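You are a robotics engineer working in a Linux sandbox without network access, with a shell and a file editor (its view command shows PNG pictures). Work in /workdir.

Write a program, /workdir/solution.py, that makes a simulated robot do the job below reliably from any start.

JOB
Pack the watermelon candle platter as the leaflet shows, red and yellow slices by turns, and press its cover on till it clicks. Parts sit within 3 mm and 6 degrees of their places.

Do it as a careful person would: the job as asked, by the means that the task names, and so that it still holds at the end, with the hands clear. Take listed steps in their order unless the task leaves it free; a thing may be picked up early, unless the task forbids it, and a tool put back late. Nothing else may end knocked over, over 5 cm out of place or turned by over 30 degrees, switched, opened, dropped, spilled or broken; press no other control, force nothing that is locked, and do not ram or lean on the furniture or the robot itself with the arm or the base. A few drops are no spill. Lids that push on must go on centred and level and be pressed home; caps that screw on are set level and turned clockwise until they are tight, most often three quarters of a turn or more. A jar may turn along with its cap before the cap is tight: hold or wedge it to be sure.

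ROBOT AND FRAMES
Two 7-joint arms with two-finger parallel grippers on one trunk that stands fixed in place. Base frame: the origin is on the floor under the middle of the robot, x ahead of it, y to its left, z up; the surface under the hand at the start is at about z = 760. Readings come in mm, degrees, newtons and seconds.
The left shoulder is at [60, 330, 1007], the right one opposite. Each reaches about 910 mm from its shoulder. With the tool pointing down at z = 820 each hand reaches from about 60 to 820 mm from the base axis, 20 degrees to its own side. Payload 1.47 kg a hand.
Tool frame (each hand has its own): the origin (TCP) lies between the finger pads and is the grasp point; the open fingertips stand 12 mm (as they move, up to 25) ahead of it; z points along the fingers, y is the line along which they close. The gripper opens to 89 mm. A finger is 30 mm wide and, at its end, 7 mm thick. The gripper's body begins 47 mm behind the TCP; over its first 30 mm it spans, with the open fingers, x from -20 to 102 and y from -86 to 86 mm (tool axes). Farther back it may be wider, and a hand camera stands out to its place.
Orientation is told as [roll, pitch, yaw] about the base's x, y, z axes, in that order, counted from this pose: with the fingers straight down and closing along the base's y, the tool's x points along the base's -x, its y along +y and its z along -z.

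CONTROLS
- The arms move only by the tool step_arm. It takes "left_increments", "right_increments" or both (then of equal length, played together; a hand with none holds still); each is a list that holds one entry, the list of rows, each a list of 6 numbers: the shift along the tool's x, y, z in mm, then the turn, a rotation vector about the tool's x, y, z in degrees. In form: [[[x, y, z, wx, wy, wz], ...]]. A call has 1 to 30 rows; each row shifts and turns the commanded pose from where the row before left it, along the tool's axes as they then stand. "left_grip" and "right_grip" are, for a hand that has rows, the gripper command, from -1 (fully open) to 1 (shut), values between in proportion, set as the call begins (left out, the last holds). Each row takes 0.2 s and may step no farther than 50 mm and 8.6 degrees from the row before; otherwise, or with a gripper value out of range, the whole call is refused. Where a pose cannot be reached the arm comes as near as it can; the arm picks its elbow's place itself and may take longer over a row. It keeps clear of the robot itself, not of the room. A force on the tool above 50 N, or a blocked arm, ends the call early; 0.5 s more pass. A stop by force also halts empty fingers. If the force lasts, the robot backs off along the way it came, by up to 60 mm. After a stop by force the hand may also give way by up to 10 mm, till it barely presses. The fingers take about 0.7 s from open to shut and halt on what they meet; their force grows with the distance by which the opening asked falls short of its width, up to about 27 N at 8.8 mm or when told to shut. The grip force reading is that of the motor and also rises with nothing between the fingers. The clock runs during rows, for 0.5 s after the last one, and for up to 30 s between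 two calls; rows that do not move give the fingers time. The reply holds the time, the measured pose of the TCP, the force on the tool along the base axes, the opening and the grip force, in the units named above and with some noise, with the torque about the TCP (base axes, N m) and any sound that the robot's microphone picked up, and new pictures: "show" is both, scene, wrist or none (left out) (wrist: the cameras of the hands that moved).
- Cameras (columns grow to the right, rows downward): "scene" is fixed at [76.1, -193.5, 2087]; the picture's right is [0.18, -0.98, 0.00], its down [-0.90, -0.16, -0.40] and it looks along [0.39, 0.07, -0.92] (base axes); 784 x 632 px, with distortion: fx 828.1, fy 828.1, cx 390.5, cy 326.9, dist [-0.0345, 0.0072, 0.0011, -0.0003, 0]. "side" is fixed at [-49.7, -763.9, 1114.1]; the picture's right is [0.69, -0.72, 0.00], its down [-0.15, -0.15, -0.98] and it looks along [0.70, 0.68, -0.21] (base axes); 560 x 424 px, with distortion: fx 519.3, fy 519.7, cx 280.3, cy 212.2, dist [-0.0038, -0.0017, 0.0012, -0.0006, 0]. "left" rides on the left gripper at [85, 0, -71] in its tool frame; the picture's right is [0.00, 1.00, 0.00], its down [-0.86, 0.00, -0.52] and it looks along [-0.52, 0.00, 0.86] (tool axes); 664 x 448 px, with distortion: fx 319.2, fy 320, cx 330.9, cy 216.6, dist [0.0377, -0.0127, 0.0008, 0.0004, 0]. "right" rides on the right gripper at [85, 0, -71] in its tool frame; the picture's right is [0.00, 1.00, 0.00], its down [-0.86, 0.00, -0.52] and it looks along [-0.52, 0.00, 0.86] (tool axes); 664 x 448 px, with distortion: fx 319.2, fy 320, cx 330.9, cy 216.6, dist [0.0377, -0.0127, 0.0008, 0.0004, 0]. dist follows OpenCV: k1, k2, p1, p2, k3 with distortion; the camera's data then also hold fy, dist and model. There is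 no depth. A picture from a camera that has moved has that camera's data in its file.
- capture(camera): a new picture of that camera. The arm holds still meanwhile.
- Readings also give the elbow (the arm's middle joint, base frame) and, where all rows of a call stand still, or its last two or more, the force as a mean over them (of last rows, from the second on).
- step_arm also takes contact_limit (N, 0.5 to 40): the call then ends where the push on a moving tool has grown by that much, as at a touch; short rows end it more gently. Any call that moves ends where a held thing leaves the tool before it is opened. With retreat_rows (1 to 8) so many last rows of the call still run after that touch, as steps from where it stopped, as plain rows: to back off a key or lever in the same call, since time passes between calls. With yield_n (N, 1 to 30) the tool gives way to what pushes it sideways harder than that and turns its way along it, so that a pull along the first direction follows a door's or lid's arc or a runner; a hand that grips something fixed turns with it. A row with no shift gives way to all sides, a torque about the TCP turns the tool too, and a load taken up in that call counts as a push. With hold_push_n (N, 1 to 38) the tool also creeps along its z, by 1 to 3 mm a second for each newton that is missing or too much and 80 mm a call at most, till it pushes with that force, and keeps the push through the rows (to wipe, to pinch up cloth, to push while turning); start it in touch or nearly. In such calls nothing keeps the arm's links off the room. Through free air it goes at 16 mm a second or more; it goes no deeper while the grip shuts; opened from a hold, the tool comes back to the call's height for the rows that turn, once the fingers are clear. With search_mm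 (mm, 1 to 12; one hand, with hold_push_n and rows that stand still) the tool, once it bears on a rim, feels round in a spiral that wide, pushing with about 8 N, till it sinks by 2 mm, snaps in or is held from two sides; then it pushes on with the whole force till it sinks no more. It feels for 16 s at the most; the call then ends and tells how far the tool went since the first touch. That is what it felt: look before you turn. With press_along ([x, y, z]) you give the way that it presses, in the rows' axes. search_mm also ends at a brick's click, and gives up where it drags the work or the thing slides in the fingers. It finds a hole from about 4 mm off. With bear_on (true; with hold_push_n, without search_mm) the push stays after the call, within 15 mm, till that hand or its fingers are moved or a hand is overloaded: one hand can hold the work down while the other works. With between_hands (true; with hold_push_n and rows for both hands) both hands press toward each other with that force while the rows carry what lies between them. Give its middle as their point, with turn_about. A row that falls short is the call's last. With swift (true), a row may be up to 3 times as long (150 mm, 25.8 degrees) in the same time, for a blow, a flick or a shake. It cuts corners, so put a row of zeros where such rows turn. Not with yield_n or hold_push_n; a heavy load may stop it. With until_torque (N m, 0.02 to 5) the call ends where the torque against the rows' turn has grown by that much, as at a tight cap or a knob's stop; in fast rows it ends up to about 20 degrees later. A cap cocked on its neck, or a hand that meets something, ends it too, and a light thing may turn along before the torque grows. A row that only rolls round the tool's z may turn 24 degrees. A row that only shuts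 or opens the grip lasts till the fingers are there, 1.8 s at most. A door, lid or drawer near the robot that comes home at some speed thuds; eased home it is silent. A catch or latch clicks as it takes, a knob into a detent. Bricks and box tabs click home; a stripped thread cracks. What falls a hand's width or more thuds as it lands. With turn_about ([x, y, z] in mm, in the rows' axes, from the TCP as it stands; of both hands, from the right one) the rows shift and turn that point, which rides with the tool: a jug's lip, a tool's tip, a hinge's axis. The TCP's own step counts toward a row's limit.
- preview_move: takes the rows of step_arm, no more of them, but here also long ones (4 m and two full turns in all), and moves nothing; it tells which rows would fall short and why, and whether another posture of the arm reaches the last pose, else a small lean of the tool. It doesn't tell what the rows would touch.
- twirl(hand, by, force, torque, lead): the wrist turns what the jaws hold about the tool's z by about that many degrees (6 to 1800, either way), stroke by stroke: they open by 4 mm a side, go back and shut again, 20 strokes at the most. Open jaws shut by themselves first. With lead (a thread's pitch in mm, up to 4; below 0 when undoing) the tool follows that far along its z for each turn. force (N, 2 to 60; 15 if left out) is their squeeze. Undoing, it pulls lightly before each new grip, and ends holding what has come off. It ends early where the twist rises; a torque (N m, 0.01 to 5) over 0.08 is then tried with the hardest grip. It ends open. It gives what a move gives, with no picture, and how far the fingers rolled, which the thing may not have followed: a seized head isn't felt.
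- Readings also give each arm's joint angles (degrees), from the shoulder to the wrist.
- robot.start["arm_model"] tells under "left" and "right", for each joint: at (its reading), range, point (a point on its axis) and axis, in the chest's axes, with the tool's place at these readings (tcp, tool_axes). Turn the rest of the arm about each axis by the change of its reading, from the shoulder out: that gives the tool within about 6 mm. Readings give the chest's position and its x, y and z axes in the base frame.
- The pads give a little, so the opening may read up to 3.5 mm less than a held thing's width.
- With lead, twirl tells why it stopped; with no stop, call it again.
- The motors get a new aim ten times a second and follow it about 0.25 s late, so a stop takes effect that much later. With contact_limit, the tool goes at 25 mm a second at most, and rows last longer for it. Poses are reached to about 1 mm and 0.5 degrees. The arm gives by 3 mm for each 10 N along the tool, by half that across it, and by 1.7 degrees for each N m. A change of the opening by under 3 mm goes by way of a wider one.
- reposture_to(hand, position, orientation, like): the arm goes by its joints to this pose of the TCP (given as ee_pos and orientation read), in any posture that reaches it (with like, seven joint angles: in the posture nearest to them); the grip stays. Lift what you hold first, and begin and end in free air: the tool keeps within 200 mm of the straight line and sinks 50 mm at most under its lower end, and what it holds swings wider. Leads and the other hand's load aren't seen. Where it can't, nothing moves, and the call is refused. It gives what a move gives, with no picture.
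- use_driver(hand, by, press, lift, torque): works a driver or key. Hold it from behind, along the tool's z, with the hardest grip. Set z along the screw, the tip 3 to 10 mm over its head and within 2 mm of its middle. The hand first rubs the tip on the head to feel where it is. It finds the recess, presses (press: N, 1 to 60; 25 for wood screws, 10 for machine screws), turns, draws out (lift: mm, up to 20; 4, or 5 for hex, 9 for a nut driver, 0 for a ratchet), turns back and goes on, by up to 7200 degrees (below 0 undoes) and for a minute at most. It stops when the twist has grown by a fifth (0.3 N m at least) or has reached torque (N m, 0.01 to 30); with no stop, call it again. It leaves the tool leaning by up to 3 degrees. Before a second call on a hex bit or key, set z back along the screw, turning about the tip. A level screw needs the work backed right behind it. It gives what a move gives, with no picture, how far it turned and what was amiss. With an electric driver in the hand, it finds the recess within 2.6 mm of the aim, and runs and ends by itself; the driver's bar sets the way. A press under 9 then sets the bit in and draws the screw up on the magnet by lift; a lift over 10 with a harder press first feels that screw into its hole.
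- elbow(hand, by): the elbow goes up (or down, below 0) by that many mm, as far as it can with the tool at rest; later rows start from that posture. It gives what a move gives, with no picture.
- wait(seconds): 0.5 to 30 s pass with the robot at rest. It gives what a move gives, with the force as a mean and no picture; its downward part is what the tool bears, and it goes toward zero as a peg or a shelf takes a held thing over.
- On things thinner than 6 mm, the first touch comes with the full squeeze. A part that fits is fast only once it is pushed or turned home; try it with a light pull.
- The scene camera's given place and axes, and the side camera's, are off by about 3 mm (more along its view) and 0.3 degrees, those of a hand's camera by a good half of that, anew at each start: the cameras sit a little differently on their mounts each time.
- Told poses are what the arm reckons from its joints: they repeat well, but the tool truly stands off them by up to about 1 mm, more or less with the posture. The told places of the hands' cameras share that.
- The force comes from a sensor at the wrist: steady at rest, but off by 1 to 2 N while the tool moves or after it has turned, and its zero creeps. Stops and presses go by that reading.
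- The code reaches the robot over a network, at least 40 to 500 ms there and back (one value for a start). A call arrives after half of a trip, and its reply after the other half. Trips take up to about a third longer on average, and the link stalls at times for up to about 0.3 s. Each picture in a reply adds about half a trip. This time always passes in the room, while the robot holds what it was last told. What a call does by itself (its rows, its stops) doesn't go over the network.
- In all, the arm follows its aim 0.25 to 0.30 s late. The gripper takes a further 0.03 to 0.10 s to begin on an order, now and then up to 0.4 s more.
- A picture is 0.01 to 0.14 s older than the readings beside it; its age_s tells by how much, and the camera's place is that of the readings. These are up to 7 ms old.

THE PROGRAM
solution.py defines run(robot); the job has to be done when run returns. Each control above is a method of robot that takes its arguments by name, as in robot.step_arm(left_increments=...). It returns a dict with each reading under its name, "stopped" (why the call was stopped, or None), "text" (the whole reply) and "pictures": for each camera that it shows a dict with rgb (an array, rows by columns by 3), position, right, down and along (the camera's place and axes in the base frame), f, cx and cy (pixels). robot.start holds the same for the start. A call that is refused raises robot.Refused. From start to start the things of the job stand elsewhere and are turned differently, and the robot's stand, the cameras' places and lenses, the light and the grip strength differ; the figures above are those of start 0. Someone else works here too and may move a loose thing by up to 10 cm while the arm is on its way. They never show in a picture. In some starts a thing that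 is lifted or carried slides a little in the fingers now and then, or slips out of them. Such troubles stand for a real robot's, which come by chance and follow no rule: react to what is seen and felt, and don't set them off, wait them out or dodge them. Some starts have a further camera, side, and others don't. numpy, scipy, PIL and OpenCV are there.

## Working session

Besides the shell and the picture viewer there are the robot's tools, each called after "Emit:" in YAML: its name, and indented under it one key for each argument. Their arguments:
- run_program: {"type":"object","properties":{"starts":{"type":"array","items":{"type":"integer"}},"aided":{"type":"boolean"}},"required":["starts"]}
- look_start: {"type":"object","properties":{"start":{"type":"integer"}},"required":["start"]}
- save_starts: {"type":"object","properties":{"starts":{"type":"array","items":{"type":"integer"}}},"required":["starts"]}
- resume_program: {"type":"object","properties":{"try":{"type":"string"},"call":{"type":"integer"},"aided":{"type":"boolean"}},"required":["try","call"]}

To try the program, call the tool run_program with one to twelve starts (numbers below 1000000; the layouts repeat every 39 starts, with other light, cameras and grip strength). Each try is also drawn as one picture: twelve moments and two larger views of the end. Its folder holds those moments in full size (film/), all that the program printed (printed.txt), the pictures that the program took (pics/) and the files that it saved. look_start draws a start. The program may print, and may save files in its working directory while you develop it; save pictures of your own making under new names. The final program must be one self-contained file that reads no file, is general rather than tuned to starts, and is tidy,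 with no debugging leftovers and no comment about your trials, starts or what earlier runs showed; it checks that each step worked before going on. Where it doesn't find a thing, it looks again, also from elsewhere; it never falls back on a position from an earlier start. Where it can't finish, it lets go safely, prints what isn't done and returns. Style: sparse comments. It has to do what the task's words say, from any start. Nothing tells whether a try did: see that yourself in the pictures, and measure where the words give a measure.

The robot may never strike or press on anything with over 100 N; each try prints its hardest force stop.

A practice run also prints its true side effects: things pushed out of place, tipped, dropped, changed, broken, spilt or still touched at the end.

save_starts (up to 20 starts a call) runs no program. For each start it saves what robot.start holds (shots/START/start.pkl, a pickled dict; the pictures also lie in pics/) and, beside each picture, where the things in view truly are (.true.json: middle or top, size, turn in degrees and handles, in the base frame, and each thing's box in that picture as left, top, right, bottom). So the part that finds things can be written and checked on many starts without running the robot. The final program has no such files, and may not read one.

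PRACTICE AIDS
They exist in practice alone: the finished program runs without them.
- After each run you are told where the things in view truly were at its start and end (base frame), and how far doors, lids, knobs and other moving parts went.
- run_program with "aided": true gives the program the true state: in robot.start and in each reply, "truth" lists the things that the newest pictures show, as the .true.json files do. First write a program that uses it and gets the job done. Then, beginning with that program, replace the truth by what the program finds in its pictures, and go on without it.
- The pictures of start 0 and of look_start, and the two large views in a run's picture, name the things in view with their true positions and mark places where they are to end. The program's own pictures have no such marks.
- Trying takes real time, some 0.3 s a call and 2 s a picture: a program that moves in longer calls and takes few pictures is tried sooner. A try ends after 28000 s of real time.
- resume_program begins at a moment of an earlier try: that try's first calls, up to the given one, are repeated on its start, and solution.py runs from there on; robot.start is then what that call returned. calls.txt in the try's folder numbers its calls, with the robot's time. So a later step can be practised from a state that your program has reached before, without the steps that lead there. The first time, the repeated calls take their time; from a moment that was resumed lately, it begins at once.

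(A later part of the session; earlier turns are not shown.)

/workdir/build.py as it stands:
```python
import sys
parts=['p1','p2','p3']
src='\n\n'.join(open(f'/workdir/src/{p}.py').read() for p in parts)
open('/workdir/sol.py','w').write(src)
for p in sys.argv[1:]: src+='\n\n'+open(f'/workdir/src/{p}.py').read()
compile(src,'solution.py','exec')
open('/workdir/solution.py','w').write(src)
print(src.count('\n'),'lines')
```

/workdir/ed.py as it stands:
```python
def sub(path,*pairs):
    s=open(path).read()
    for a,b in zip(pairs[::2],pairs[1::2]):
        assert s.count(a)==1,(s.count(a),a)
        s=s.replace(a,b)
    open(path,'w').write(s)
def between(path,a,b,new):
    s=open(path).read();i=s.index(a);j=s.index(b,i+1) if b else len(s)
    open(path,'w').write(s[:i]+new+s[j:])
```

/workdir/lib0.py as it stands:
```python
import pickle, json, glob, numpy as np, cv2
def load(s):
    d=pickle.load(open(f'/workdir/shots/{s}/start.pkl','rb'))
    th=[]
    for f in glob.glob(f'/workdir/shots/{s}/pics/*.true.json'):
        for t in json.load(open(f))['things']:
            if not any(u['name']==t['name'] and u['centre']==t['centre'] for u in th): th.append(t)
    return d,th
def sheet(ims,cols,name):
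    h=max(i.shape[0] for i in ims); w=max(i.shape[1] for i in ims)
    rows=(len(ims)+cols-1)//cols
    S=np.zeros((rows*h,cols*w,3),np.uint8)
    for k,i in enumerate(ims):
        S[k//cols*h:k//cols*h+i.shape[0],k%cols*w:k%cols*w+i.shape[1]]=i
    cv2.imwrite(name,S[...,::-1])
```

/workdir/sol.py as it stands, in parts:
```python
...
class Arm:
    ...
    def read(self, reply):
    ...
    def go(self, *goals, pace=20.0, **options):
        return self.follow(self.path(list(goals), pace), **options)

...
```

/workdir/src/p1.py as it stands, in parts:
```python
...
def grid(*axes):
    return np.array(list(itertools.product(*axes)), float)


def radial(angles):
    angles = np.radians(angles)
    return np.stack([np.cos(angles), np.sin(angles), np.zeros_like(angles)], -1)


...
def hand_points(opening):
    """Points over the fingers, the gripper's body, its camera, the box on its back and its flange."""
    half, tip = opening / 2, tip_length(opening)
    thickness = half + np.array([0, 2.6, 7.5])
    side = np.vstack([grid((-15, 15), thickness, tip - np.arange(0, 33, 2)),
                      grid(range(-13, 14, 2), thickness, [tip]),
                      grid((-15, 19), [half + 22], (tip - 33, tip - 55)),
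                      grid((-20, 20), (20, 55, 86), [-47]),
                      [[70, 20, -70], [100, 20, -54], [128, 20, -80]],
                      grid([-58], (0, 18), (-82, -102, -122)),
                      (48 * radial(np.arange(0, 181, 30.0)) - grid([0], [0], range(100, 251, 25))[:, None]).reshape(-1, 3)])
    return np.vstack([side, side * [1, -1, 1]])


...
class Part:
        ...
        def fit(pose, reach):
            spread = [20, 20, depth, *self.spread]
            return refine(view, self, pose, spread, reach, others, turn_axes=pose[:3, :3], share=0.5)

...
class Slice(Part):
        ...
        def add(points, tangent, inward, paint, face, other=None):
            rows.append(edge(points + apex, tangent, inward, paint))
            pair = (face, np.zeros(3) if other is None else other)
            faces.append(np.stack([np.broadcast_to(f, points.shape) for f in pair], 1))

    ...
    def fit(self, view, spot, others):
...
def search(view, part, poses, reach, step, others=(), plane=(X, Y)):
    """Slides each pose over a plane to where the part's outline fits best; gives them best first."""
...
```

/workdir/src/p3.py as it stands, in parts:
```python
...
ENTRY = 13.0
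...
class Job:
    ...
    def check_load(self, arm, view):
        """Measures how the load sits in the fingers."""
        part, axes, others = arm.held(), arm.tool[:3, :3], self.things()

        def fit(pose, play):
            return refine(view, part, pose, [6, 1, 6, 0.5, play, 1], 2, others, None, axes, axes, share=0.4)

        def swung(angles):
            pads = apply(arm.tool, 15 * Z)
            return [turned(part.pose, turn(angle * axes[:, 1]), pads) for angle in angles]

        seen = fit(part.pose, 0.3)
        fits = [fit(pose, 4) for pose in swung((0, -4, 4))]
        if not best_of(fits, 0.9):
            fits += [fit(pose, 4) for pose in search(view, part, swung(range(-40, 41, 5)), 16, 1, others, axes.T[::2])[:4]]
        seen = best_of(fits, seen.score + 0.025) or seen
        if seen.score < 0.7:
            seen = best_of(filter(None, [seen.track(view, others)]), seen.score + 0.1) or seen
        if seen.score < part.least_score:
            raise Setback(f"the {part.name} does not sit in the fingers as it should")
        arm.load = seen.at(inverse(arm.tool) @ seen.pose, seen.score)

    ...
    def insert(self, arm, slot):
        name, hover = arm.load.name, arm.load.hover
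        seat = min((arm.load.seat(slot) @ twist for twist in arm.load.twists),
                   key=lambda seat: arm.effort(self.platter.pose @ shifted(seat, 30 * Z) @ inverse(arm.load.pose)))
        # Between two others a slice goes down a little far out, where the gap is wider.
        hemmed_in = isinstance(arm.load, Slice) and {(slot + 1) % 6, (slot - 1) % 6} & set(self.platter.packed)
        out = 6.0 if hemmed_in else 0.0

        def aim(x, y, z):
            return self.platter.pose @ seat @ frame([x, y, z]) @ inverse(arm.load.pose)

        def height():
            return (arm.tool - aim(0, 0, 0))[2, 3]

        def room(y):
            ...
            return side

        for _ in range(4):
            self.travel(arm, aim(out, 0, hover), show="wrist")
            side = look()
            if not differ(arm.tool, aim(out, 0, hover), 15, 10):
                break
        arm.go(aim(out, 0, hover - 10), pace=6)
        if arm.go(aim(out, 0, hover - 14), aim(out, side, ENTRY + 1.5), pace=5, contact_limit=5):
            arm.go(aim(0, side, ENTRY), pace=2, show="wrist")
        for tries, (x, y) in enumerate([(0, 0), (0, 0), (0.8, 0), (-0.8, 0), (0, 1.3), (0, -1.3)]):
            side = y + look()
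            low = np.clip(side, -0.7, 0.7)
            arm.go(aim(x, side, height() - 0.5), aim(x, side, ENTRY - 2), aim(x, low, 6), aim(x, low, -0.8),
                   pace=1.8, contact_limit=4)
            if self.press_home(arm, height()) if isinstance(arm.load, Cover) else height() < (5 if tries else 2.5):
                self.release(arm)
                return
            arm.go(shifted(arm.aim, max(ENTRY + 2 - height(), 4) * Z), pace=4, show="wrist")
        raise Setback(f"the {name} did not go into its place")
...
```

```bash
cd /workdir && cat > st1.py <<'E'
import glob,re,sys
n=0
for d in sorted(glob.glob(sys.argv[1])):
    L=open(d+'/log.txt').read().split('\n')
    for i,l in enumerate(L):
        if l.startswith('INSERT'):
            calls=[x for x in L[i:i+40] if x.startswith('  #') and 'step' in x][:4]
            pl=[x for x in L[:i] if x.startswith('PLAN')][-1]
            F=[eval(re.search(r'F (\[.*?\])',c)[1]) for c in calls]
            n+=1
            if len(F)==4 and (max(abs(F[k][j]) for k in (3,) for j in range(3))>1.6 or 'force on' in calls[2]) and not any('SETBACK' in x for x in L[i:L.index(calls[3])]):
                print(d[5:],calls[2].split()[0],pl[5:8],re.search('lean \d+',pl)[0],F[2:], ['force on' in c for c in calls][2:])
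print(n)
E
python3 st1.py 'runs/01[0123]_*'; python3 rp.py 13_144 28,29 2
```

```text
010_start4 #189 cov lean 0 [[-0.1, 0.3, -1.6], [0.0, -0.1, -1.9]] [False, False]
010_start45 #137 cov lean 0 [[-0.1, -0.1, -1.5], [0.1, 0.0, -2.0]] [False, False]
010_start56 #98 yel lean 0 [[0.0, -0.1, -0.6], [-0.4, -1.7, 0.0]] [False, False]
010_start77 #249 cov lean 25 [[0.2, 0.0, -1.7], [-0.5, -0.3, -1.9]] [False, False]
011_start37 #180 cov lean 0 [[-0.2, 0.1, -2.1], [-0.2, -0.2, -1.8]] [False, False]
011_start63 #130 cov lean 25 [[-0.2, -0.2, -2.1], [0.0, -0.1, -2.2]] [False, False]
011_start69 #157 cov lean 0 [[-0.1, -0.1, -1.8], [0.0, 0.0, -1.7]] [False, False]
011_start94 #224 cov lean 0 [[0.3, 0.1, -1.5], [-0.1, -0.5, -1.8]] [False, False]
012_start115 #168 cov lean 0 [[0.1, 0.2, -2.0], [-0.2, 0.0, -1.9]] [False, False]
012_start133 #215 cov lean 0 [[0.0, 0.0, -1.6], [-0.1, 0.1, -1.9]] [False, False]
012_start44 #112 yel lean 0 [[-0.2, 0.3, 0.2], [0.0, 0.1, 0.4]] [True, False]
012_start44 #182 cov lean 0 [[-0.1, -0.1, -1.7], [0.1, 0.5, -1.9]] [False, False]
012_start47 #108 yel lean 0 [[2.6, -2.4, -1.0], [2.5, -2.7, -0.8]] [False, False]
012_start47 #182 cov lean 0 [[0.2, 0.2, -2.0], [-0.1, -0.1, -2.0]] [False, False]
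012_start48 #142 cov lean 0 [[0.4, 0.0, -1.8], [0.4, -0.1, -1.9]] [False, False]
012_start49 #142 cov lean 0 [[-0.1, 0.1, -1.7], [0.2, 0.0, -1.8]] [False, False]
012_start50 #184 cov lean 0 [[-0.1, 0.5, -1.6], [-0.4, 0.5, -1.7]] [False, False]
012_start52 #156 cov lean 0 [[0.1, 0.0, -1.6], [-0.1, -0.1, -1.7]] [False, False]
012_start53 #131 cov lean 0 [[-0.3, -0.2, -1.4], [0.0, 0.2, -1.7]] [False, False]
012_start55 #165 cov lean 0 [[0.0, 0.0, -1.6], [0.0, 0.0, -1.7]] [False, False]
013_start136 #136 cov lean 0 [[0.1, 0.1, -1.9], [0.2, 0.1, -1.8]] [False, False]
013_start137 #138 cov lean 0 [[0.3, 0.1, -1.7], [0.2, -0.2, -2.0]] [False, False]
013_start139 #189 cov lean 0 [[0.6, 0.0, -1.9], [0.5, -0.3, -1.9]] [False, False]
013_start144 #99 yel lean 0 [[-0.3, 0.1, 3.5], [3.8, -2.2, 6.9]] [False, False]
013_start144 #174 cov lean 0 [[-0.2, 0.2, -1.9], [0.0, 0.1, -1.8]] [False, False]
013_start150 #155 cov lean 0 [[0.0, 0.0, -2.2], [0.1, 0.1, -2.0]] [False, False]
348/workdir/st1.py:12: SyntaxWarning: invalid escape sequence '\d'
  print(d[5:],calls[2].split()[0],pl[5:8],re.search('lean \d+',pl)[0],F[2:], ['force on' in c for c in calls][2:])
```

View /workdir/v/a.png

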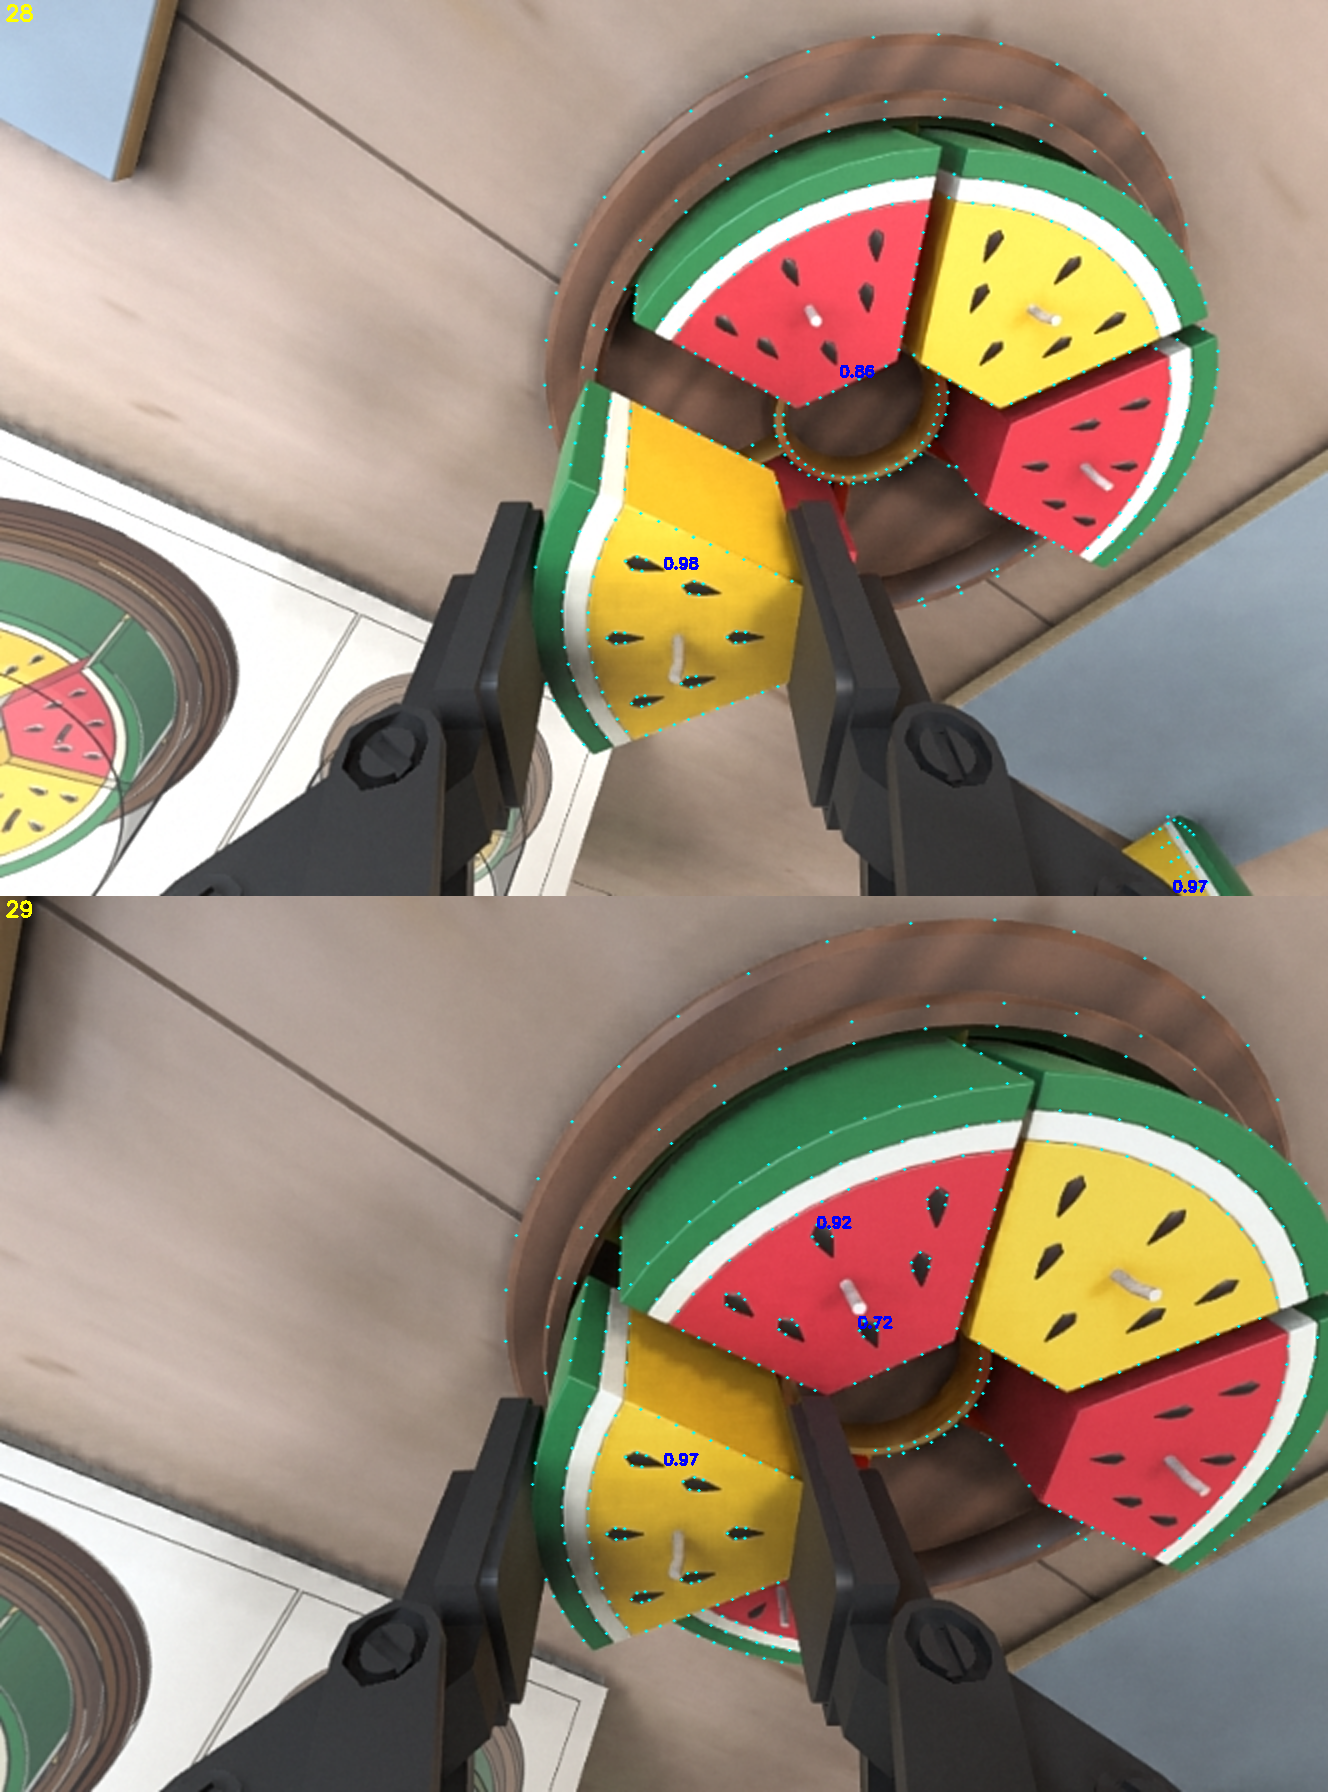

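```bash
cd /workdir && cat > e1.py <<'E'
from ed import *
sub('src/p3.py',
'''        out = 6.0 if hemmed_in else 0.0''','''        out = 9.0 if hemmed_in else 0.0''',
'''        if arm.go(aim(out, 0, hover - 14), aim(out, side, ENTRY + 1.5), pace=5, contact_limit=5):
            arm.go(aim(0, side, ENTRY), pace=2, show="wrist")
''','''        arm.go(aim(out, 0, hover - 14), aim(out, side, ENTRY + 1.5), pace=5, contact_limit=5)
        level = ENTRY if height() < ENTRY + 3.2 else height() + 4
        arm.go(aim(out, side, level), aim(0, side, level), pace=2, show="wrist")
''',
'''            fits += [fit(pose, 4) for pose in search(view, part, swung(range(-40, 41, 5)), 16, 1, others, axes.T[::2])[:4]]
''','''            poses = search(view, part, swung(range(-40, 41, 5)), 16, 1, others, axes.T[::2])
            fits += [fit(pose, 4) for pose in poses[:4]]
''')
sub('src/p1.py',
'''    side = np.vstack([grid((-15, 15), thickness, tip''','''    flange = 48 * radial(np.arange(0, 181, 30.0))
    side = np.vstack([grid((-15, 15), thickness, tip''',
'''                      (48 * radial(np.arange(0, 181, 30.0)) - grid([0], [0], range(100, 251, 25))[:, None]).reshape(-1, 3)])
''','''                      *(flange - back * Z for back in range(100, 251, 25))])
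''')
E
python3 e1.py && python3 build.py dev && awk 'length>120 {print FILENAME": "FNR": "length}' src/p*.py; python3 -m pyflakes sol.py 2>&1 | head; python3 - <<'E'
import ast,re,collections
s=open('/workdir/sol.py').read()
t=ast.parse(s)
names=set()
for n in ast.walk(t):
    if isinstance(n,(ast.FunctionDef,ast.ClassDef)): names.add(n.name)
    if isinstance(n,ast.Name) and isinstance(n.ctx,ast.Store): names.add(n.id)
    if isinstance(n,ast.Attribute) and isinstance(n.ctx,ast.Store): names.add(n.attr)
    if isinstance(n,ast.arg): names.add(n.arg)
    if isinstance(n,ast.alias): names.add(n.asname or n.name)
print([n for n in names if len(re.findall(r'\b%s\b'%n,s))<2])
E
```

```text
1574 lines
python3.13: No module named pyflakes
[]
```

Emit:
run_program:
  starts: [151,152,153,154,172,160,186,155,162,173,183,178]

```text
start 151: the program ran to its end; ended at 342 s after 165 calls; force stops 0; side effects: none; picture: runs/014_start151/film.png
truly, at the start (base frame, mm): round gift platter middle [535.0, 67.0, 772.0], turned 3.0 degrees; round white candle middle [400.0, -105.0, 796.0], turned 25.0 degrees; red slice candle middle [444.0, 467.0, 781.0], turned 167.0 degrees; yellow slice candle middle [350.0, 293.0, 781.0], turned -17.0 degrees; red slice candle middle [607.0, 275.0, 785.0], turned 116.0 degrees; yellow slice candle middle [496.0, 391.0, 785.0], turned 96.0 degrees; red slice candle middle [496.0, 297.0, 785.0], turned -78.0 degrees; yellow slice candle middle [612.0, 376.0, 785.0], turned -24.0 degrees; clear platter cover middle [548.0, -136.0, 813.0], turned 81.0 degrees; platter cover board middle [490.0, -164.0, 764.0], turned -86.0 degrees; slice candle board middle [496.0, 344.0, 764.0], turned -90.0 degrees; craft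 stick middle [670.0, 535.0, 761.0], turned -92.0 degrees; craft stick middle [683.0, 524.0, 761.0], turned -92.0 degrees; platter leaflet middle [830.0, -87.0, 893.0], turned -87.0 degrees; craft stick middle [697.0, 541.0, 761.0], turned -90.0 degrees; craft stick middle [712.0, 519.0, 761.0], turned -88.0 degrees
truly, at the end (base frame, mm): round gift platter middle [535.0, 67.0, 772.0], turned 3.0 degrees; round white candle middle [535.0, 66.0, 801.0], turned 26.0 degrees; red slice candle middle [510.0, 106.0, 790.0], turned 123.0 degrees; yellow slice candle middle [560.0, 28.0, 790.0], turned -58.0 degrees; red slice candle middle [582.0, 69.0, 790.0], turned 2.0 degrees; yellow slice candle middle [556.0, 108.0, 790.0], turned 63.0 degrees; red slice candle middle [515.0, 25.0, 790.0], turned -117.0 degrees; yellow slice candle middle [489.0, 64.0, 790.0], turned -177.0 degrees; clear platter cover middle [535.0, 67.0, 819.0], turned 82.0 degrees; sponge middle [425.0, -580.0, 776.0]; candle snuffer middle [457.0, -720.0, 775.0], turned 174.0 degrees; slice candle board middle [496.0, 344.0, 764.0], turned -90.0 degrees; trivet middle [650.0, -660.0, 769.0], turned -85.0 degrees; craft stick middle [670.0, 535.0, 761.0], turned -92.0 degrees
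The platter is packed and its cover has clicked on.

start 152: the program ran to its end; ended at 420 s after 216 calls; force stops 0; side effects: none; picture: runs/014_start152/film.png
truly, at the start (base frame, mm): round gift platter middle [557.0, -47.0, 772.0], turned -78.0 degrees; round white candle middle [353.0, -178.0, 787.0], turned -12.0 degrees; red slice candle middle [391.0, 223.0, 785.0], turned -21.0 degrees; yellow slice candle middle [360.0, -33.0, 776.0], turned -115.0 degrees; red slice candle middle [570.0, 148.0, 785.0], turned 169.0 degrees; yellow slice candle middle [502.0, 237.0, 785.0], turned 92.0 degrees; red slice candle middle [491.0, 174.0, 785.0], turned 78.0 degrees; yellow slice candle middle [586.0, 231.0, 785.0], turned 84.0 degrees; clear platter cover middle [549.0, -293.0, 813.0], turned 149.0 degrees; slice candle board middle [498.0, 191.0, 764.0], turned -94.0 degrees; platter cover board middle [495.0, -340.0, 764.0], turned -90.0 degrees; craft stick middle [670.0, 385.0, 761.0], turned -92.0 degrees; craft stick middle [683.0, 374.0, 761.0], turned -92.0 degrees
truly, at the end (base frame, mm): round gift platter middle [556.0, -47.0, 772.0], turned -78.0 degrees; round white candle middle [557.0, -48.0, 801.0], turned 0.0 degrees; red slice candle middle [522.0, -79.0, 790.0], turned -138.0 degrees; yellow slice candle middle [566.0, -92.0, 790.0], turned -78.0 degrees; red slice candle middle [601.0, -62.0, 790.0], turned -19.0 degrees; yellow slice candle middle [512.0, -33.0, 790.0], turned 162.0 degrees; red slice candle middle [547.0, -1.0, 790.0], turned 102.0 degrees; yellow slice candle middle [592.0, -17.0, 790.0], turned 42.0 degrees; clear platter cover middle [556.0, -47.0, 819.0], turned -169.0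 degrees; sponge middle [425.0, -730.0, 776.0]; platter cover board middle [495.0, -340.0, 764.0], turned -90.0 degrees
Setback: the left hand met something beside the red slice
Setback: the right hand met something beside the red slice
Setback: the right hand met something beside the red slice
Setback: the right hand met something beside the red slice
Setback: the left hand met something beside the red slice
The platter is packed and its cover has clicked on.

start 153: the program ran to its end; ended at 344 s after 147 calls; force stops 0; side effects: none; picture: runs/014_start153/film.png
truly, at the start (base frame, mm): round gift platter middle [583.0, -42.0, 772.0], turned -95.0 degrees; round white candle middle [467.0, -189.0, 796.0], turned -177.0 degrees; red slice candle middle [431.0, 257.0, 785.0], turned 55.0 degrees; yellow slice candle middle [408.0, 168.0, 784.0], turned -125.0 degrees; red slice candle middle [664.0, 174.0, 785.0], turned 73.0 degrees; yellow slice candle middle [545.0, 267.0, 785.0], turned 96.0 degrees; red slice candle middle [546.0, 104.0, 782.0], turned -35.0 degrees; yellow slice candle middle [687.0, 273.0, 782.0], turned -130.0 degrees; clear platter cover middle [604.0, -287.0, 813.0], turned -101.0 degrees; platter cover board middle [544.0, -263.0, 764.0], turned -96.0 degrees; slice candle board middle [545.0, 220.0, 764.0], turned -90.0 degrees
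truly, at the end (base frame, mm): round gift platter middle [583.0, -43.0, 772.0], turned -95.0 degrees; round white candle middle [584.0, -43.0, 801.0], turned 177.0 degrees; red slice candle middle [626.0, -23.0, 790.0], turned 25.0 degrees; yellow slice candle middle [542.0, -62.0, 790.0], turned -156.0 degrees; red slice candle middle [545.0, -15.0, 790.0], turned 145.0 degrees; yellow slice candle middle [588.0, 4.0, 790.0], turned 84.0 degrees; red slice candle middle [579.0, -89.0, 790.0], turned -96.0 degrees; yellow slice candle middle [621.0, -70.0, 790.0], turned -36.0 degrees; clear platter cover middle [583.0, -43.0, 819.0], turned -77.0 degrees; kitchen scale tare button middle [414.0, 725.0, 779.0], slid to -0.0 (shut 0.0, open 2.0); sponge middle [475.0, -680.0, 776.0]; kitchen scale middle [500.0, 780.0, 769.0], turned -90.0 degrees; platter cover board middle [544.0, -263.0, 764.0], turned -96.0 degrees; candle snuffer middle [507.0, -820.0, 775.0], turned 174.0 degrees
truly, parts that move: kitchen scale tare button slides from 0 (shut) to 2 (open) mm: -0 at the start, -0 to -0 on the way, -0 at the end
The platter is packed and its cover has clicked on.

start 154: the program ran to its end; ended at 401 s after 195 calls; force stops 0; side effects: none; picture: runs/014_start154/film.png
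truly, at the start (base frame, mm): round gift platter middle [608.0, -87.0, 772.0], turned -82.0 degrees; round white candle middle [438.0, -339.0, 778.0], turned -90.0 degrees; red slice candle middle [481.0, 238.0, 785.0], turned -144.0 degrees; yellow slice candle middle [464.0, 38.0, 782.0], turned -174.0 degrees; red slice candle middle [721.0, 71.0, 785.0], turned -68.0 degrees; yellow slice candle middle [602.0, 191.0, 785.0], turned 92.0 degrees; red slice candle middle [595.0, 97.0, 785.0], turned -82.0 degrees; yellow slice candle middle [720.0, 215.0, 785.0], turned -14.0 degrees; clear platter cover middle [657.0, -313.0, 813.0], turned -93.0 degrees; slice candle board middle [598.0, 144.0, 764.0], turned -94.0 degrees
truly, at the end (base frame, mm): round gift platter middle [608.0, -87.0, 772.0], turned -82.0 degrees; round white candle middle [608.0, -88.0, 801.0], turned 28.0 degrees; red slice candle middle [566.0, -70.0, 790.0], turned 158.0 degrees; yellow slice candle middle [651.0, -104.0, 790.0], turned -21.0 degrees; red slice candle middle [615.0, -133.0, 790.0], turned -82.0 degrees; yellow slice candle middle [602.0, -41.0, 790.0], turned 97.0 degrees; red slice candle middle [645.0, -59.0, 790.0], turned 39.0 degrees; yellow slice candle middle [572.0, -116.0, 790.0], turned -142.0 degrees; clear platter cover middle [608.0, -87.0, 819.0], turned -56.0 degrees; kitchen scale tare button middle [464.0, 675.0, 779.0], slid to -0.0 (shut 0.0, open 2.0); sponge middle [525.0, -730.0, 776.0]; kitchen scale middle [550.0, 730.0, 769.0], turned -90.0 degrees
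truly, parts that move: kitchen scale tare button slides from 0 (shut) to 2 (open) mm: -0 at the start, -0 to -0 on the way, -0 at the end
The platter is packed and its cover has clicked on.

start 172: the program ran to its end; ended at 379 s after 182 calls; force stops 0; side effects: none; picture: runs/014_start172/film.png
truly, at the start (base frame, mm): round gift platter middle [557.0, 12.0, 772.0], turned -87.0 degrees; round white candle middle [323.0, -231.0, 778.0], turned -99.0 degrees; red slice candle middle [395.0, 313.0, 785.0], turned 46.0 degrees; yellow slice candle middle [398.0, 192.0, 785.0], turned 92.0 degrees; red slice candle middle [587.0, 183.0, 785.0], turned -110.0 degrees; yellow slice candle middle [506.0, 331.0, 785.0], turned 62.0 degrees; red slice candle middle [504.0, 201.0, 785.0], turned -90.0 degrees; yellow slice candle middle [622.0, 297.0, 785.0], turned 117.0 degrees; clear platter cover middle [562.0, -200.0, 813.0], turned -6.0 degrees; slice candle board middle [514.0, 247.0, 764.0], turned -102.0 degrees; platter cover board middle [504.0, -214.0, 764.0], turned -97.0 degrees; craft stick middle [682.0, 474.0, 761.0], turned -91.0 degrees; craft stick middle [670.0, 485.0, 761.0], turned -92.0 degrees; craft stick middle [712.0, 469.0, 761.0], turned -88.0 degrees; craft stick middle [697.0, 491.0, 761.0], turned -90.0 degrees; craft stick middle [737.0, 497.0, 761.0], turned -81.0 degrees
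truly, at the end (base frame, mm): round gift platter middle [557.0, 12.0, 772.0], turned -87.0 degrees; round white candle middle [556.0, 11.0, 801.0], turned -43.0 degrees; red slice candle middle [596.0, 36.0, 790.0], turned 33.0 degrees; yellow slice candle middle [518.0, -14.0, 790.0], turned -148.0 degrees; red slice candle middle [515.0, 33.0, 790.0], turned 153.0 degrees; yellow slice candle middle [598.0, -10.0, 790.0], turned -28.0 degrees; red slice candle middle [559.0, -35.0, 790.0], turned -88.0 degrees; yellow slice candle middle [555.0, 58.0, 790.0], turned 92.0 degrees; clear platter cover middle [557.0, 12.0, 819.0], turned 23.0 degrees; sponge middle [425.0, -630.0, 776.0]; candle snuffer middle [458.0, -770.0, 775.0], turned 174.0 degrees; kitchen scale middle [450.0, 830.0, 769.0], turned -90.0 degrees; slice candle board middle [514.0, 247.0, 764.0], turned -102.0 degrees; platter cover board middle [504.0, -214.0, 764.0], turned -97.0 degrees; craft stick middle [670.0, 485.0, 761.0], turned -92.0 degrees
Setback: the cover slipped out of the fingers
The platter is packed and its cover has clicked on.

start 160: the program ran to its end; ended at 272 s after 140 calls; force stops 0; side effects: none; picture: runs/014_start160/film.png
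truly, at the start (base frame, mm): round gift platter middle [691.0, -82.0, 772.0], turned -85.0 degrees; round white candle middle [530.0, -324.0, 796.0], turned 173.0 degrees; red slice candle middle [540.0, 268.0, 783.0], turned 2.0 degrees; yellow slice candle middle [562.0, 160.0, 785.0], turned -36.0 degrees; red slice candle middle [770.0, 105.0, 785.0], turned 11.0 degrees; yellow slice candle middle [621.0, 301.0, 780.0], turned -166.0 degrees; red slice candle middle [667.0, 152.0, 785.0], turned 108.0 degrees; yellow slice candle middle [756.0, 270.0, 785.0], turned -156.0 degrees; clear platter cover middle [658.0, -309.0, 813.0], turned -86.0 degrees; kitchen scale tare button middle [514.0, 675.0, 779.0], slid to -0.0 (shut 0.0, open 2.0); platter cover board middle [618.0, -311.0, 764.0], turned -86.0 degrees; kitchen scale middle [600.0, 730.0, 769.0], turned -90.0 degrees
truly, at the end (base frame, mm): round gift platter middle [691.0, -82.0, 772.0], turned -85.0 degrees; round white candle middle [690.0, -83.0, 801.0], turned -151.0 degrees; red slice candle middle [695.0, -129.0, 790.0], turned -85.0 degrees; yellow slice candle middle [732.0, -102.0, 790.0], turned -25.0 degrees; red slice candle middle [729.0, -56.0, 790.0], turned 35.0 degrees; yellow slice candle middle [686.0, -36.0, 790.0], turned 95.0 degrees; red slice candle middle [648.0, -63.0, 790.0], turned 155.0 degrees; yellow slice candle middle [653.0, -109.0, 790.0], turned -145.0 degrees; clear platter cover middle [691.0, -82.0, 819.0], turned -81.0 degrees; kitchen scale tare button middle [514.0, 675.0, 779.0], slid to -0.0 (shut 0.0, open 2.0); sponge middle [575.0, -730.0, 776.0]; kitchen scale middle [600.0, 730.0, 769.0], turned -90.0 degrees
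truly, parts that move: kitchen scale tare button slides from 0 (shut) to 2 (open) mm: -0 at the start, -0 to -0 on the way, -0 at the end
The platter is packed and its cover has clicked on.

start 186: the program ran to its end; ended at 324 s after 144 calls; force stops 0; side effects: none; picture: runs/014_start186/film.png
truly, at the start (base frame, mm): round gift platter middle [702.0, -72.0, 772.0], turned -93.0 degrees; round white candle middle [528.0, -380.0, 796.0], turned -45.0 degrees; red slice candle middle [516.0, 226.0, 785.0], turned 64.0 degrees; yellow slice candle middle [566.0, -62.0, 776.0], turned -173.0 degrees; red slice candle middle [730.0, 104.0, 783.0], turned 172.0 degrees; yellow slice candle middle [651.0, 274.0, 785.0], turned -45.0 degrees; red slice candle middle [627.0, 113.0, 785.0], turned 95.0 degrees; yellow slice candle middle [754.0, 274.0, 785.0], turned -154.0 degrees; clear platter cover middle [658.0, -315.0, 813.0], turned 87.0 degrees; slice candle board middle [628.0, 211.0, 764.0], turned -88.0 degrees; platter cover board middle [616.0, -337.0, 764.0], turned -86.0 degrees
truly, at the end (base frame, mm): round gift platter middle [702.0, -72.0, 772.0], turned -93.0 degrees; round white candle middle [701.0, -72.0, 801.0], turned -19.0 degrees; red slice candle middle [663.0, -47.0, 790.0], turned 147.0 degrees; yellow slice candle middle [740.0, -97.0, 790.0], turned -32.0 degrees; red slice candle middle [700.0, -119.0, 790.0], turned -92.0 degrees; yellow slice candle middle [704.0, -26.0, 790.0], turned 86.0 degrees; red slice candle middle [743.0, -51.0, 790.0], turned 27.0 degrees; yellow slice candle middle [660.0, -93.0, 790.0], turned -153.0 degrees; clear platter cover middle [702.0, -72.0, 819.0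], turned 112.0 degrees; kitchen scale tare button middle [514.0, 675.0, 779.0], slid to -0.0 (shut 0.0, open 2.0); sponge middle [575.0, -730.0, 776.0]; kitchen scale middle [600.0, 730.0, 769.0], turned -90.0 degrees; platter cover board middle [616.0, -337.0, 764.0], turned -86.0 degrees
truly, parts that move: kitchen scale tare button slides from 0 (shut) to 2 (open) mm: -0 at the start, -0 to -0 on the way, -0 at the end
The platter is packed and its cover has clicked on.

start 155: the program ran to its end; ended at 296 s after 159 calls; force stops 0; side effects: none; picture: runs/014_start155/film.png
truly, at the start (base frame, mm): round gift platter middle [682.0, 64.0, 772.0], turned -89.0 degrees; round white candle middle [510.0, -178.0, 796.0], turned 110.0 degrees; red slice candle middle [511.0, 347.0, 782.0], turned 169.0 degrees; yellow slice candle middle [511.0, 256.0, 783.0], turned -58.0 degrees; red slice candle middle [750.0, 271.0, 785.0], turned 24.0 degrees; yellow slice candle middle [662.0, 440.0, 780.0], turned -131.0 degrees; red slice candle middle [650.0, 267.0, 785.0], turned -79.0 degrees; yellow slice candle middle [753.0, 387.0, 785.0], turned -167.0 degrees; clear platter cover middle [684.0, -153.0, 813.0], turned -51.0 degrees; slice candle board middle [651.0, 314.0, 764.0], turned -91.0 degrees; platter cover board middle [619.0, -175.0, 764.0], turned -90.0 degrees
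truly, at the end (base frame, mm): round gift platter middle [682.0, 64.0, 772.0], turned -89.0 degrees; round white candle middle [682.0, 64.0, 801.0], turned 142.0 degrees; red slice candle middle [684.0, 17.0, 790.0], turned -89.0 degrees; yellow slice candle middle [724.0, 42.0, 790.0], turned -29.0 degrees; red slice candle middle [723.0, 88.0, 790.0], turned 31.0 degrees; yellow slice candle middle [643.0, 40.0, 790.0], turned -149.0 degrees; red slice candle middle [641.0, 87.0, 790.0], turned 151.0 degrees; yellow slice candle middle [682.0, 110.0, 790.0], turned 91.0 degrees; clear platter cover middle [682.0, 64.0, 819.0], turned -80.0 degrees; sponge middle [575.0, -580.0, 776.0]; candle snuffer middle [607.0, -720.0, 775.0], turned 174.0 degrees; kitchen scale tare button middle [514.0, 825.0, 779.0], slid to -0.0 (shut 0.0, open 2.0)
truly, parts that move: kitchen scale tare button slides from 0 (shut) to 2 (open) mm: -0 at the start, -0 to -0 on the way, -0 at the end
The platter is packed and its cover has clicked on.

start 162: the program ran to its end; ended at 267 s after 144 calls; force stops 0; side effects: none; picture: runs/014_start162/film.png
truly, at the start (base frame, mm): round gift platter middle [697.0, -131.0, 772.0], turned -84.0 degrees; round white candle middle [540.0, -354.0, 796.0], turned -62.0 degrees; red slice candle middle [524.0, 226.0, 783.0], turned 72.0 degrees; yellow slice candle middle [466.0, 64.0, 778.0], turned -63.0 degrees; red slice candle middle [750.0, 25.0, 783.0], turned 133.0 degrees; yellow slice candle middle [645.0, 173.0, 785.0], turned -31.0 degrees; red slice candle middle [623.0, 78.0, 785.0], turned -74.0 degrees; yellow slice candle middle [752.0, 165.0, 784.0], turned -64.0 degrees; clear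 platter cover middle [683.0, -372.0, 813.0], turned 85.0 degrees; slice candle board middle [620.0, 125.0, 764.0], turned -86.0 degrees; platter cover board middle [622.0, -365.0, 764.0], turned -98.0 degrees
truly, at the end (base frame, mm): round gift platter middle [697.0, -131.0, 772.0], turned -84.0 degrees; round white candle middle [697.0, -131.0, 801.0], turned -56.0 degrees; red slice candle middle [735.0, -103.0, 790.0], turned 36.0 degrees; yellow slice candle middle [692.0, -84.0, 790.0], turned 96.0 degrees; red slice candle middle [654.0, -111.0, 790.0], turned 156.0 degrees; yellow slice candle middle [739.0, -149.0, 790.0], turned -24.0 degrees; red slice candle middle [702.0, -177.0, 790.0], turned -84.0 degrees; yellow slice candle middle [660.0, -158.0, 790.0], turned -144.0 degrees; clear platter cover middle [697.0, -131.0, 819.0], turned 92.0 degrees; kitchen scale tare button middle [514.0, 625.0, 779.0], slid to -0.0 (shut 0.0, open 2.0); kitchen scale middle [600.0, 680.0, 769.0], turned -90.0 degrees; platter cover board middle [622.0, -365.0, 764.0], turned -98.0 degrees; sponge middle [575.0, -780.0, 776.0]
truly, parts that move: kitchen scale tare button slides from 0 (shut) to 2 (open) mm: -0 at the start, -0 to -0 on the way, -0 at the end
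The platter is packed and its cover has clicked on.

start 173: the program ran to its end; ended at 374 s after 164 calls; force stops 0; side effects: none; picture: runs/014_start173/film.png
truly, at the start (base frame, mm): round gift platter middle [649.0, -31.0, 772.0], turned -92.0 degrees; round white candle middle [478.0, -206.0, 796.0], turned -72.0 degrees; red slice candle middle [553.0, 337.0, 782.0], turned 120.0 degrees; yellow slice candle middle [470.0, 178.0, 785.0], turned -18.0 degrees; red slice candle middle [723.0, 169.0, 785.0], turned -128.0 degrees; yellow slice candle middle [617.0, 241.0, 785.0], turned 79.0 degrees; red slice candle middle [595.0, 173.0, 785.0], turned -78.0 degrees; yellow slice candle middle [692.0, 335.0, 782.0], turned -62.0 degrees; clear platter cover middle [635.0, -248.0, 813.0], turned -43.0 degrees; slice candle board middle [595.0, 220.0, 764.0], turned -90.0 degrees; platter cover board middle [583.0, -282.0, 764.0], turned -96.0 degrees; craft stick middle [770.0, 435.0, 761.0], turned -92.0 degrees
truly, at the end (base frame, mm): round gift platter middle [649.0, -31.0, 772.0], turned -92.0 degrees; round white candle middle [649.0, -32.0, 801.0], turned -72.0 degrees; red slice candle middle [691.0, -10.0, 790.0], turned 28.0 degrees; yellow slice candle middle [689.0, -56.0, 790.0], turned -32.0 degrees; red slice candle middle [648.0, -78.0, 790.0], turned -92.0 degrees; yellow slice candle middle [651.0, 14.0, 790.0], turned 88.0 degrees; red slice candle middle [610.0, -7.0, 790.0], turned 148.0 degrees; yellow slice candle middle [609.0, -53.0, 790.0], turned -152.0 degrees; clear platter cover middle [649.0, -31.0, 819.0], turned -16.0 degrees; kitchen scale tare button middle [464.0, 725.0, 779.0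], slid to -0.0 (shut 0.0, open 2.0); sponge middle [525.0, -680.0, 776.0]; kitchen scale middle [550.0, 780.0, 769.0], turned -90.0 degrees; platter cover board middle [583.0, -282.0, 764.0], turned -96.0 degrees
truly, parts that move: kitchen scale tare button slides from 0 (shut) to 2 (open) mm: -0 at the start, -0 to -0 on the way, -0 at the end
Setback: the yellow slice has shifted too far in the fingers
The platter is packed and its cover has clicked on.

start 183: the program ran to its end; ended at 252 s after 140 calls; force stops 0; side effects: none; picture: runs/014_start183/film.png
truly, at the start (base frame, mm): round gift platter middle [642.0, 42.0, 772.0], turned 7.0 degrees; round white candle middle [458.0, -199.0, 796.0], turned -68.0 degrees; red slice candle middle [527.0, 350.0, 785.0], turned 174.0 degrees; yellow slice candle middle [500.0, 232.0, 785.0], turned 169.0 degrees; red slice candle middle [721.0, 225.0, 785.0], turned 45.0 degrees; yellow slice candle middle [600.0, 323.0, 785.0], turned 97.0 degrees; red slice candle middle [602.0, 229.0, 785.0], turned -77.0 degrees; yellow slice candle middle [727.0, 341.0, 785.0], turned 163.0 degrees; clear platter cover middle [622.0, -238.0, 813.0], turned -88.0 degrees; platter cover board middle [582.0, -240.0, 764.0], turned -88.0 degrees; slice candle board middle [601.0, 276.0, 764.0], turned -89.0 degrees
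truly, at the end (base frame, mm): round gift platter middle [642.0, 42.0, 772.0], turned 7.0 degrees; round white candle middle [641.0, 42.0, 801.0], turned -33.0 degrees; red slice candle middle [689.0, 48.0, 790.0], turned 7.0 degrees; yellow slice candle middle [597.0, 35.0, 790.0], turned -172.0 degrees; red slice candle middle [613.0, 79.0, 790.0], turned 128.0 degrees; yellow slice candle middle [671.0, 5.0, 790.0], turned -53.0 degrees; red slice candle middle [624.0, -1.0, 790.0], turned -113.0 degrees; yellow slice candle middle [661.0, 85.0, 790.0], turned 66.0 degrees; clear platter cover middle [642.0, 42.0, 819.0], turned -49.0 degrees
The platter is packed and its cover has clicked on.

start 178: the program ran to its end; ended at 345 s after 177 calls; force stops 0; side effects: none; picture: runs/014_start178/film.png
truly, at the start (base frame, mm): round gift platter middle [536.0, -99.0, 772.0], turned 19.0 degrees; round white candle middle [381.0, -402.0, 796.0], turned 13.0 degrees; red slice candle middle [382.0, 155.0, 785.0], turned -81.0 degrees; yellow slice candle middle [377.0, 71.0, 783.0], turned -180.0 degrees; red slice candle middle [598.0, 111.0, 785.0], turned 39.0 degrees; yellow slice candle middle [468.0, 186.0, 785.0], turned -152.0 degrees; red slice candle middle [483.0, 102.0, 785.0], turned -88.0 degrees; yellow slice candle middle [624.0, 217.0, 785.0], turned 84.0 degrees; clear platter cover middle [561.0, -357.0, 813.0], turned 90.0 degrees; slice candle board middle [504.0, 156.0, 764.0], turned -82.0 degrees; platter cover board middle [495.0, -340.0, 764.0], turned -90.0 degrees; craft stick middle [670.0, 385.0, 761.0], turned -92.0 degrees; craft stick middle [683.0, 374.0, 761.0], turned -92.0 degrees; craft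 stick middle [712.0, 369.0, 761.0], turned -88.0 degrees; craft stick middle [697.0, 391.0, 761.0], turned -90.0 degrees
truly, at the end (base frame, mm): round gift platter middle [536.0, -99.0, 772.0], turned 19.0 degrees; round white candle middle [535.0, -99.0, 801.0], turned 31.0 degrees; red slice candle middle [571.0, -129.0, 790.0], turned -41.0 degrees; yellow slice candle middle [501.0, -67.0, 790.0], turned 138.0 degrees; red slice candle middle [546.0, -53.0, 790.0], turned 79.0 degrees; yellow slice candle middle [527.0, -144.0, 790.0], turned -101.0 degrees; red slice candle middle [492.0, -114.0, 790.0], turned -161.0 degrees; yellow slice candle middle [580.0, -84.0, 790.0], turned 18.0 degrees; clear platter cover middle [536.0, -99.0, 819.0], turned 114.0 degrees; sponge middle [425.0, -730.0, 776.0]; kitchen scale middle [450.0, 730.0, 769.0], turned -90.0 degrees; platter cover board middle [495.0, -340.0, 764.0], turned -90.0 degrees
truly, parts that move: left hot plate heat dial turns from 210 (shut) to 0 (open) degrees: 210 at the start, 210 to 210 on the way, 210 at the end
Setback: the yellow slice has shifted too far in the fingers
Setback: the cover slipped out of the fingers
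The platter is packed and its cover has clicked on.
```

```bash
cd /workdir && ./sm 14 | cut -c1-700
```

```text
== 014_start151 END calls 165 looks 51 cpu 32 real 454
 S rL0>2(t8) t S rL0>4 t rL0>0 t yL0>3 t yL0>1 t t t t yL0>N(t14) t yL0>5 {L37 [-0.3, -0.0, 15.7] [0.3, -1.7, 0.2] 0.99} t wR0>w t cR0>c <snap> t
== 014_start152 END calls 216 looks 65 cpu 34 real 537
 S rL0>4 rL0>0 t [#25 L7 the left hand met something beside the red slice] S rL0>0 rR0>2 t [#53 L15 the right hand met something beside the red slice] S rR0>2 t [#64 L18 the right hand met something beside the red slice] S rR15>2 t [#75 L21 the right hand met something beside the red slice] S rL15>2 t [#85 L24 the left hand met something beside the red slice] S rR30>2 yR0>5 yL0>3 t yL0>1 t wR0>w S cR0>c <snap> t
== 014_start153 END calls 147 looks 43 cpu 20 real 433
 S rL0>0 t rL0>2 rR0>4(t11) t yL0>1 yL0>1 t t yL30>5(t17) t yR0>3(t13) wR0>w t cR0>c <snap> t
== 014_start154 END calls 195 looks 52 cpu 36 real 521
 S rL0>3 rL15>5 t rR0>1 yR0>0(t11) yR0>0 yR0>0 t yL0>2 yL0>4 pv#95 pv#97 pv#99 pv#101 pv#110 pv#112 REF#114 pv#115 wR90>N(t89) wR90>N(t89) t wR53>N(t89) t wR0>w cR0>c <snap>
== 014_start155 END calls 159 looks 46 cpu 23 real 399
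 S rL0>3 t rL0>1 rL15>5(t19) t yL0>2 yL0>4(t12) yL30>N(t20) t yR30>0 wL0>w wL0>w {L39 [-1.0, -0.2, -0.1] [-0.3, 4.2, 0.1] 0.79} t cR25>c <snap>
== 014_start160 END calls 140 looks 41 cpu 21 real 346
 S rL30>5(t17) t rL0>3 {L9 [-3.0, 0.1, 1.4] [0.0, -0.2, 0.0] 0.85} t rL30>1 yL30>2(t10) yL30>4 {L23 [-0.2, -0.0, 3.2] [0.1, 0.0, -0.4] 1.00} t yR30>0 wR0>w cR0>c <snap>
== 014_start162 END calls 144 looks 42 cpu 23 real 356
 S rR0>5 rR15>3(t21) rR15>3(t18) rL30>1(t19) yL30>4(t14) yR0>2(t14) yR30>0 t wR0>w t cR0>c <snap>
== 014_start172 END calls 182 looks 52 cpu 34 real 507
 S rL0>1 t rL0>3 t rL0>5 t yL0>2 yL0>0 yR0>4 wR90>N(t89) t wR53>N(t89) t wR0>w cR0>c [#157 L45 the cover slipped out of the fingers] S cR0>c <snap> t
== 014_start173 END calls 164 looks 49 cpu 29 real 479
 S rL0>3 rL0>3 {L4 [5.6, -0.0, 2.1] [-0.1, -1.3, -0.2] 0.98} rL15>5 t rL15>1(t10) rL15>1 yL0>2 yL0>4(t14) yR0>0 {L31 [5.0, 0.0, 1.6] [0.1, -0.5, -0.1] 0.84} [#103 L31 the yellow slice has shifted too far in the fingers] t S yR0>0 t wR0>w {L41 [-0.9, -0.1, 4.9] [0.2, 1.5, -0.0] 0.98} t cR0>c {L46 [0.5, 0.1, 3.7] [0.4, 0.1, 0.0] 0.91} <snap>
== 014_start178 END calls 177 looks 50 cpu 30 real 455
 S rL0>3 {L4 [2.5, -0.0, 0.5] [-0.1, -0.3, -0.0] 0.94} t rL0>1(t9) rL0>1 {L9 [-0.1, -0.1, 0.7] [-0.0, -2.7, -0.4] 0.98} rR0>5 t yR0>2(t21) t yL0>4 {L24 [4.2, 0.1, 1.8] [-0.0, -0.4, -0.1] 0.97} [#84 L24 the yellow slice has shifted too far in the fingers] t S yR0>4 t yL0>0 wR0>w cR0>c [#152 L43 the cover slipped out of the fingers] S cR0>c {L47 [0.3, -0.2, 2.2] [0.1, -0.2, -0.0] 0.83} <snap> t
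== 014_start183 END calls 140 looks 41 cpu 20 real 328
 S rL0>0 rL0>2 rL0>4 yL0>3 t yL0>5 yL0>1 t wL0>w cR0>c <snap>
== 014_start186 END calls 144 looks 41 cpu 24 real 402
 S rL30>0 rL30>4(t14) rR0>2 yR30>5 yL30>1 t yL30>3 wR0>w cR0>c <snap>
```

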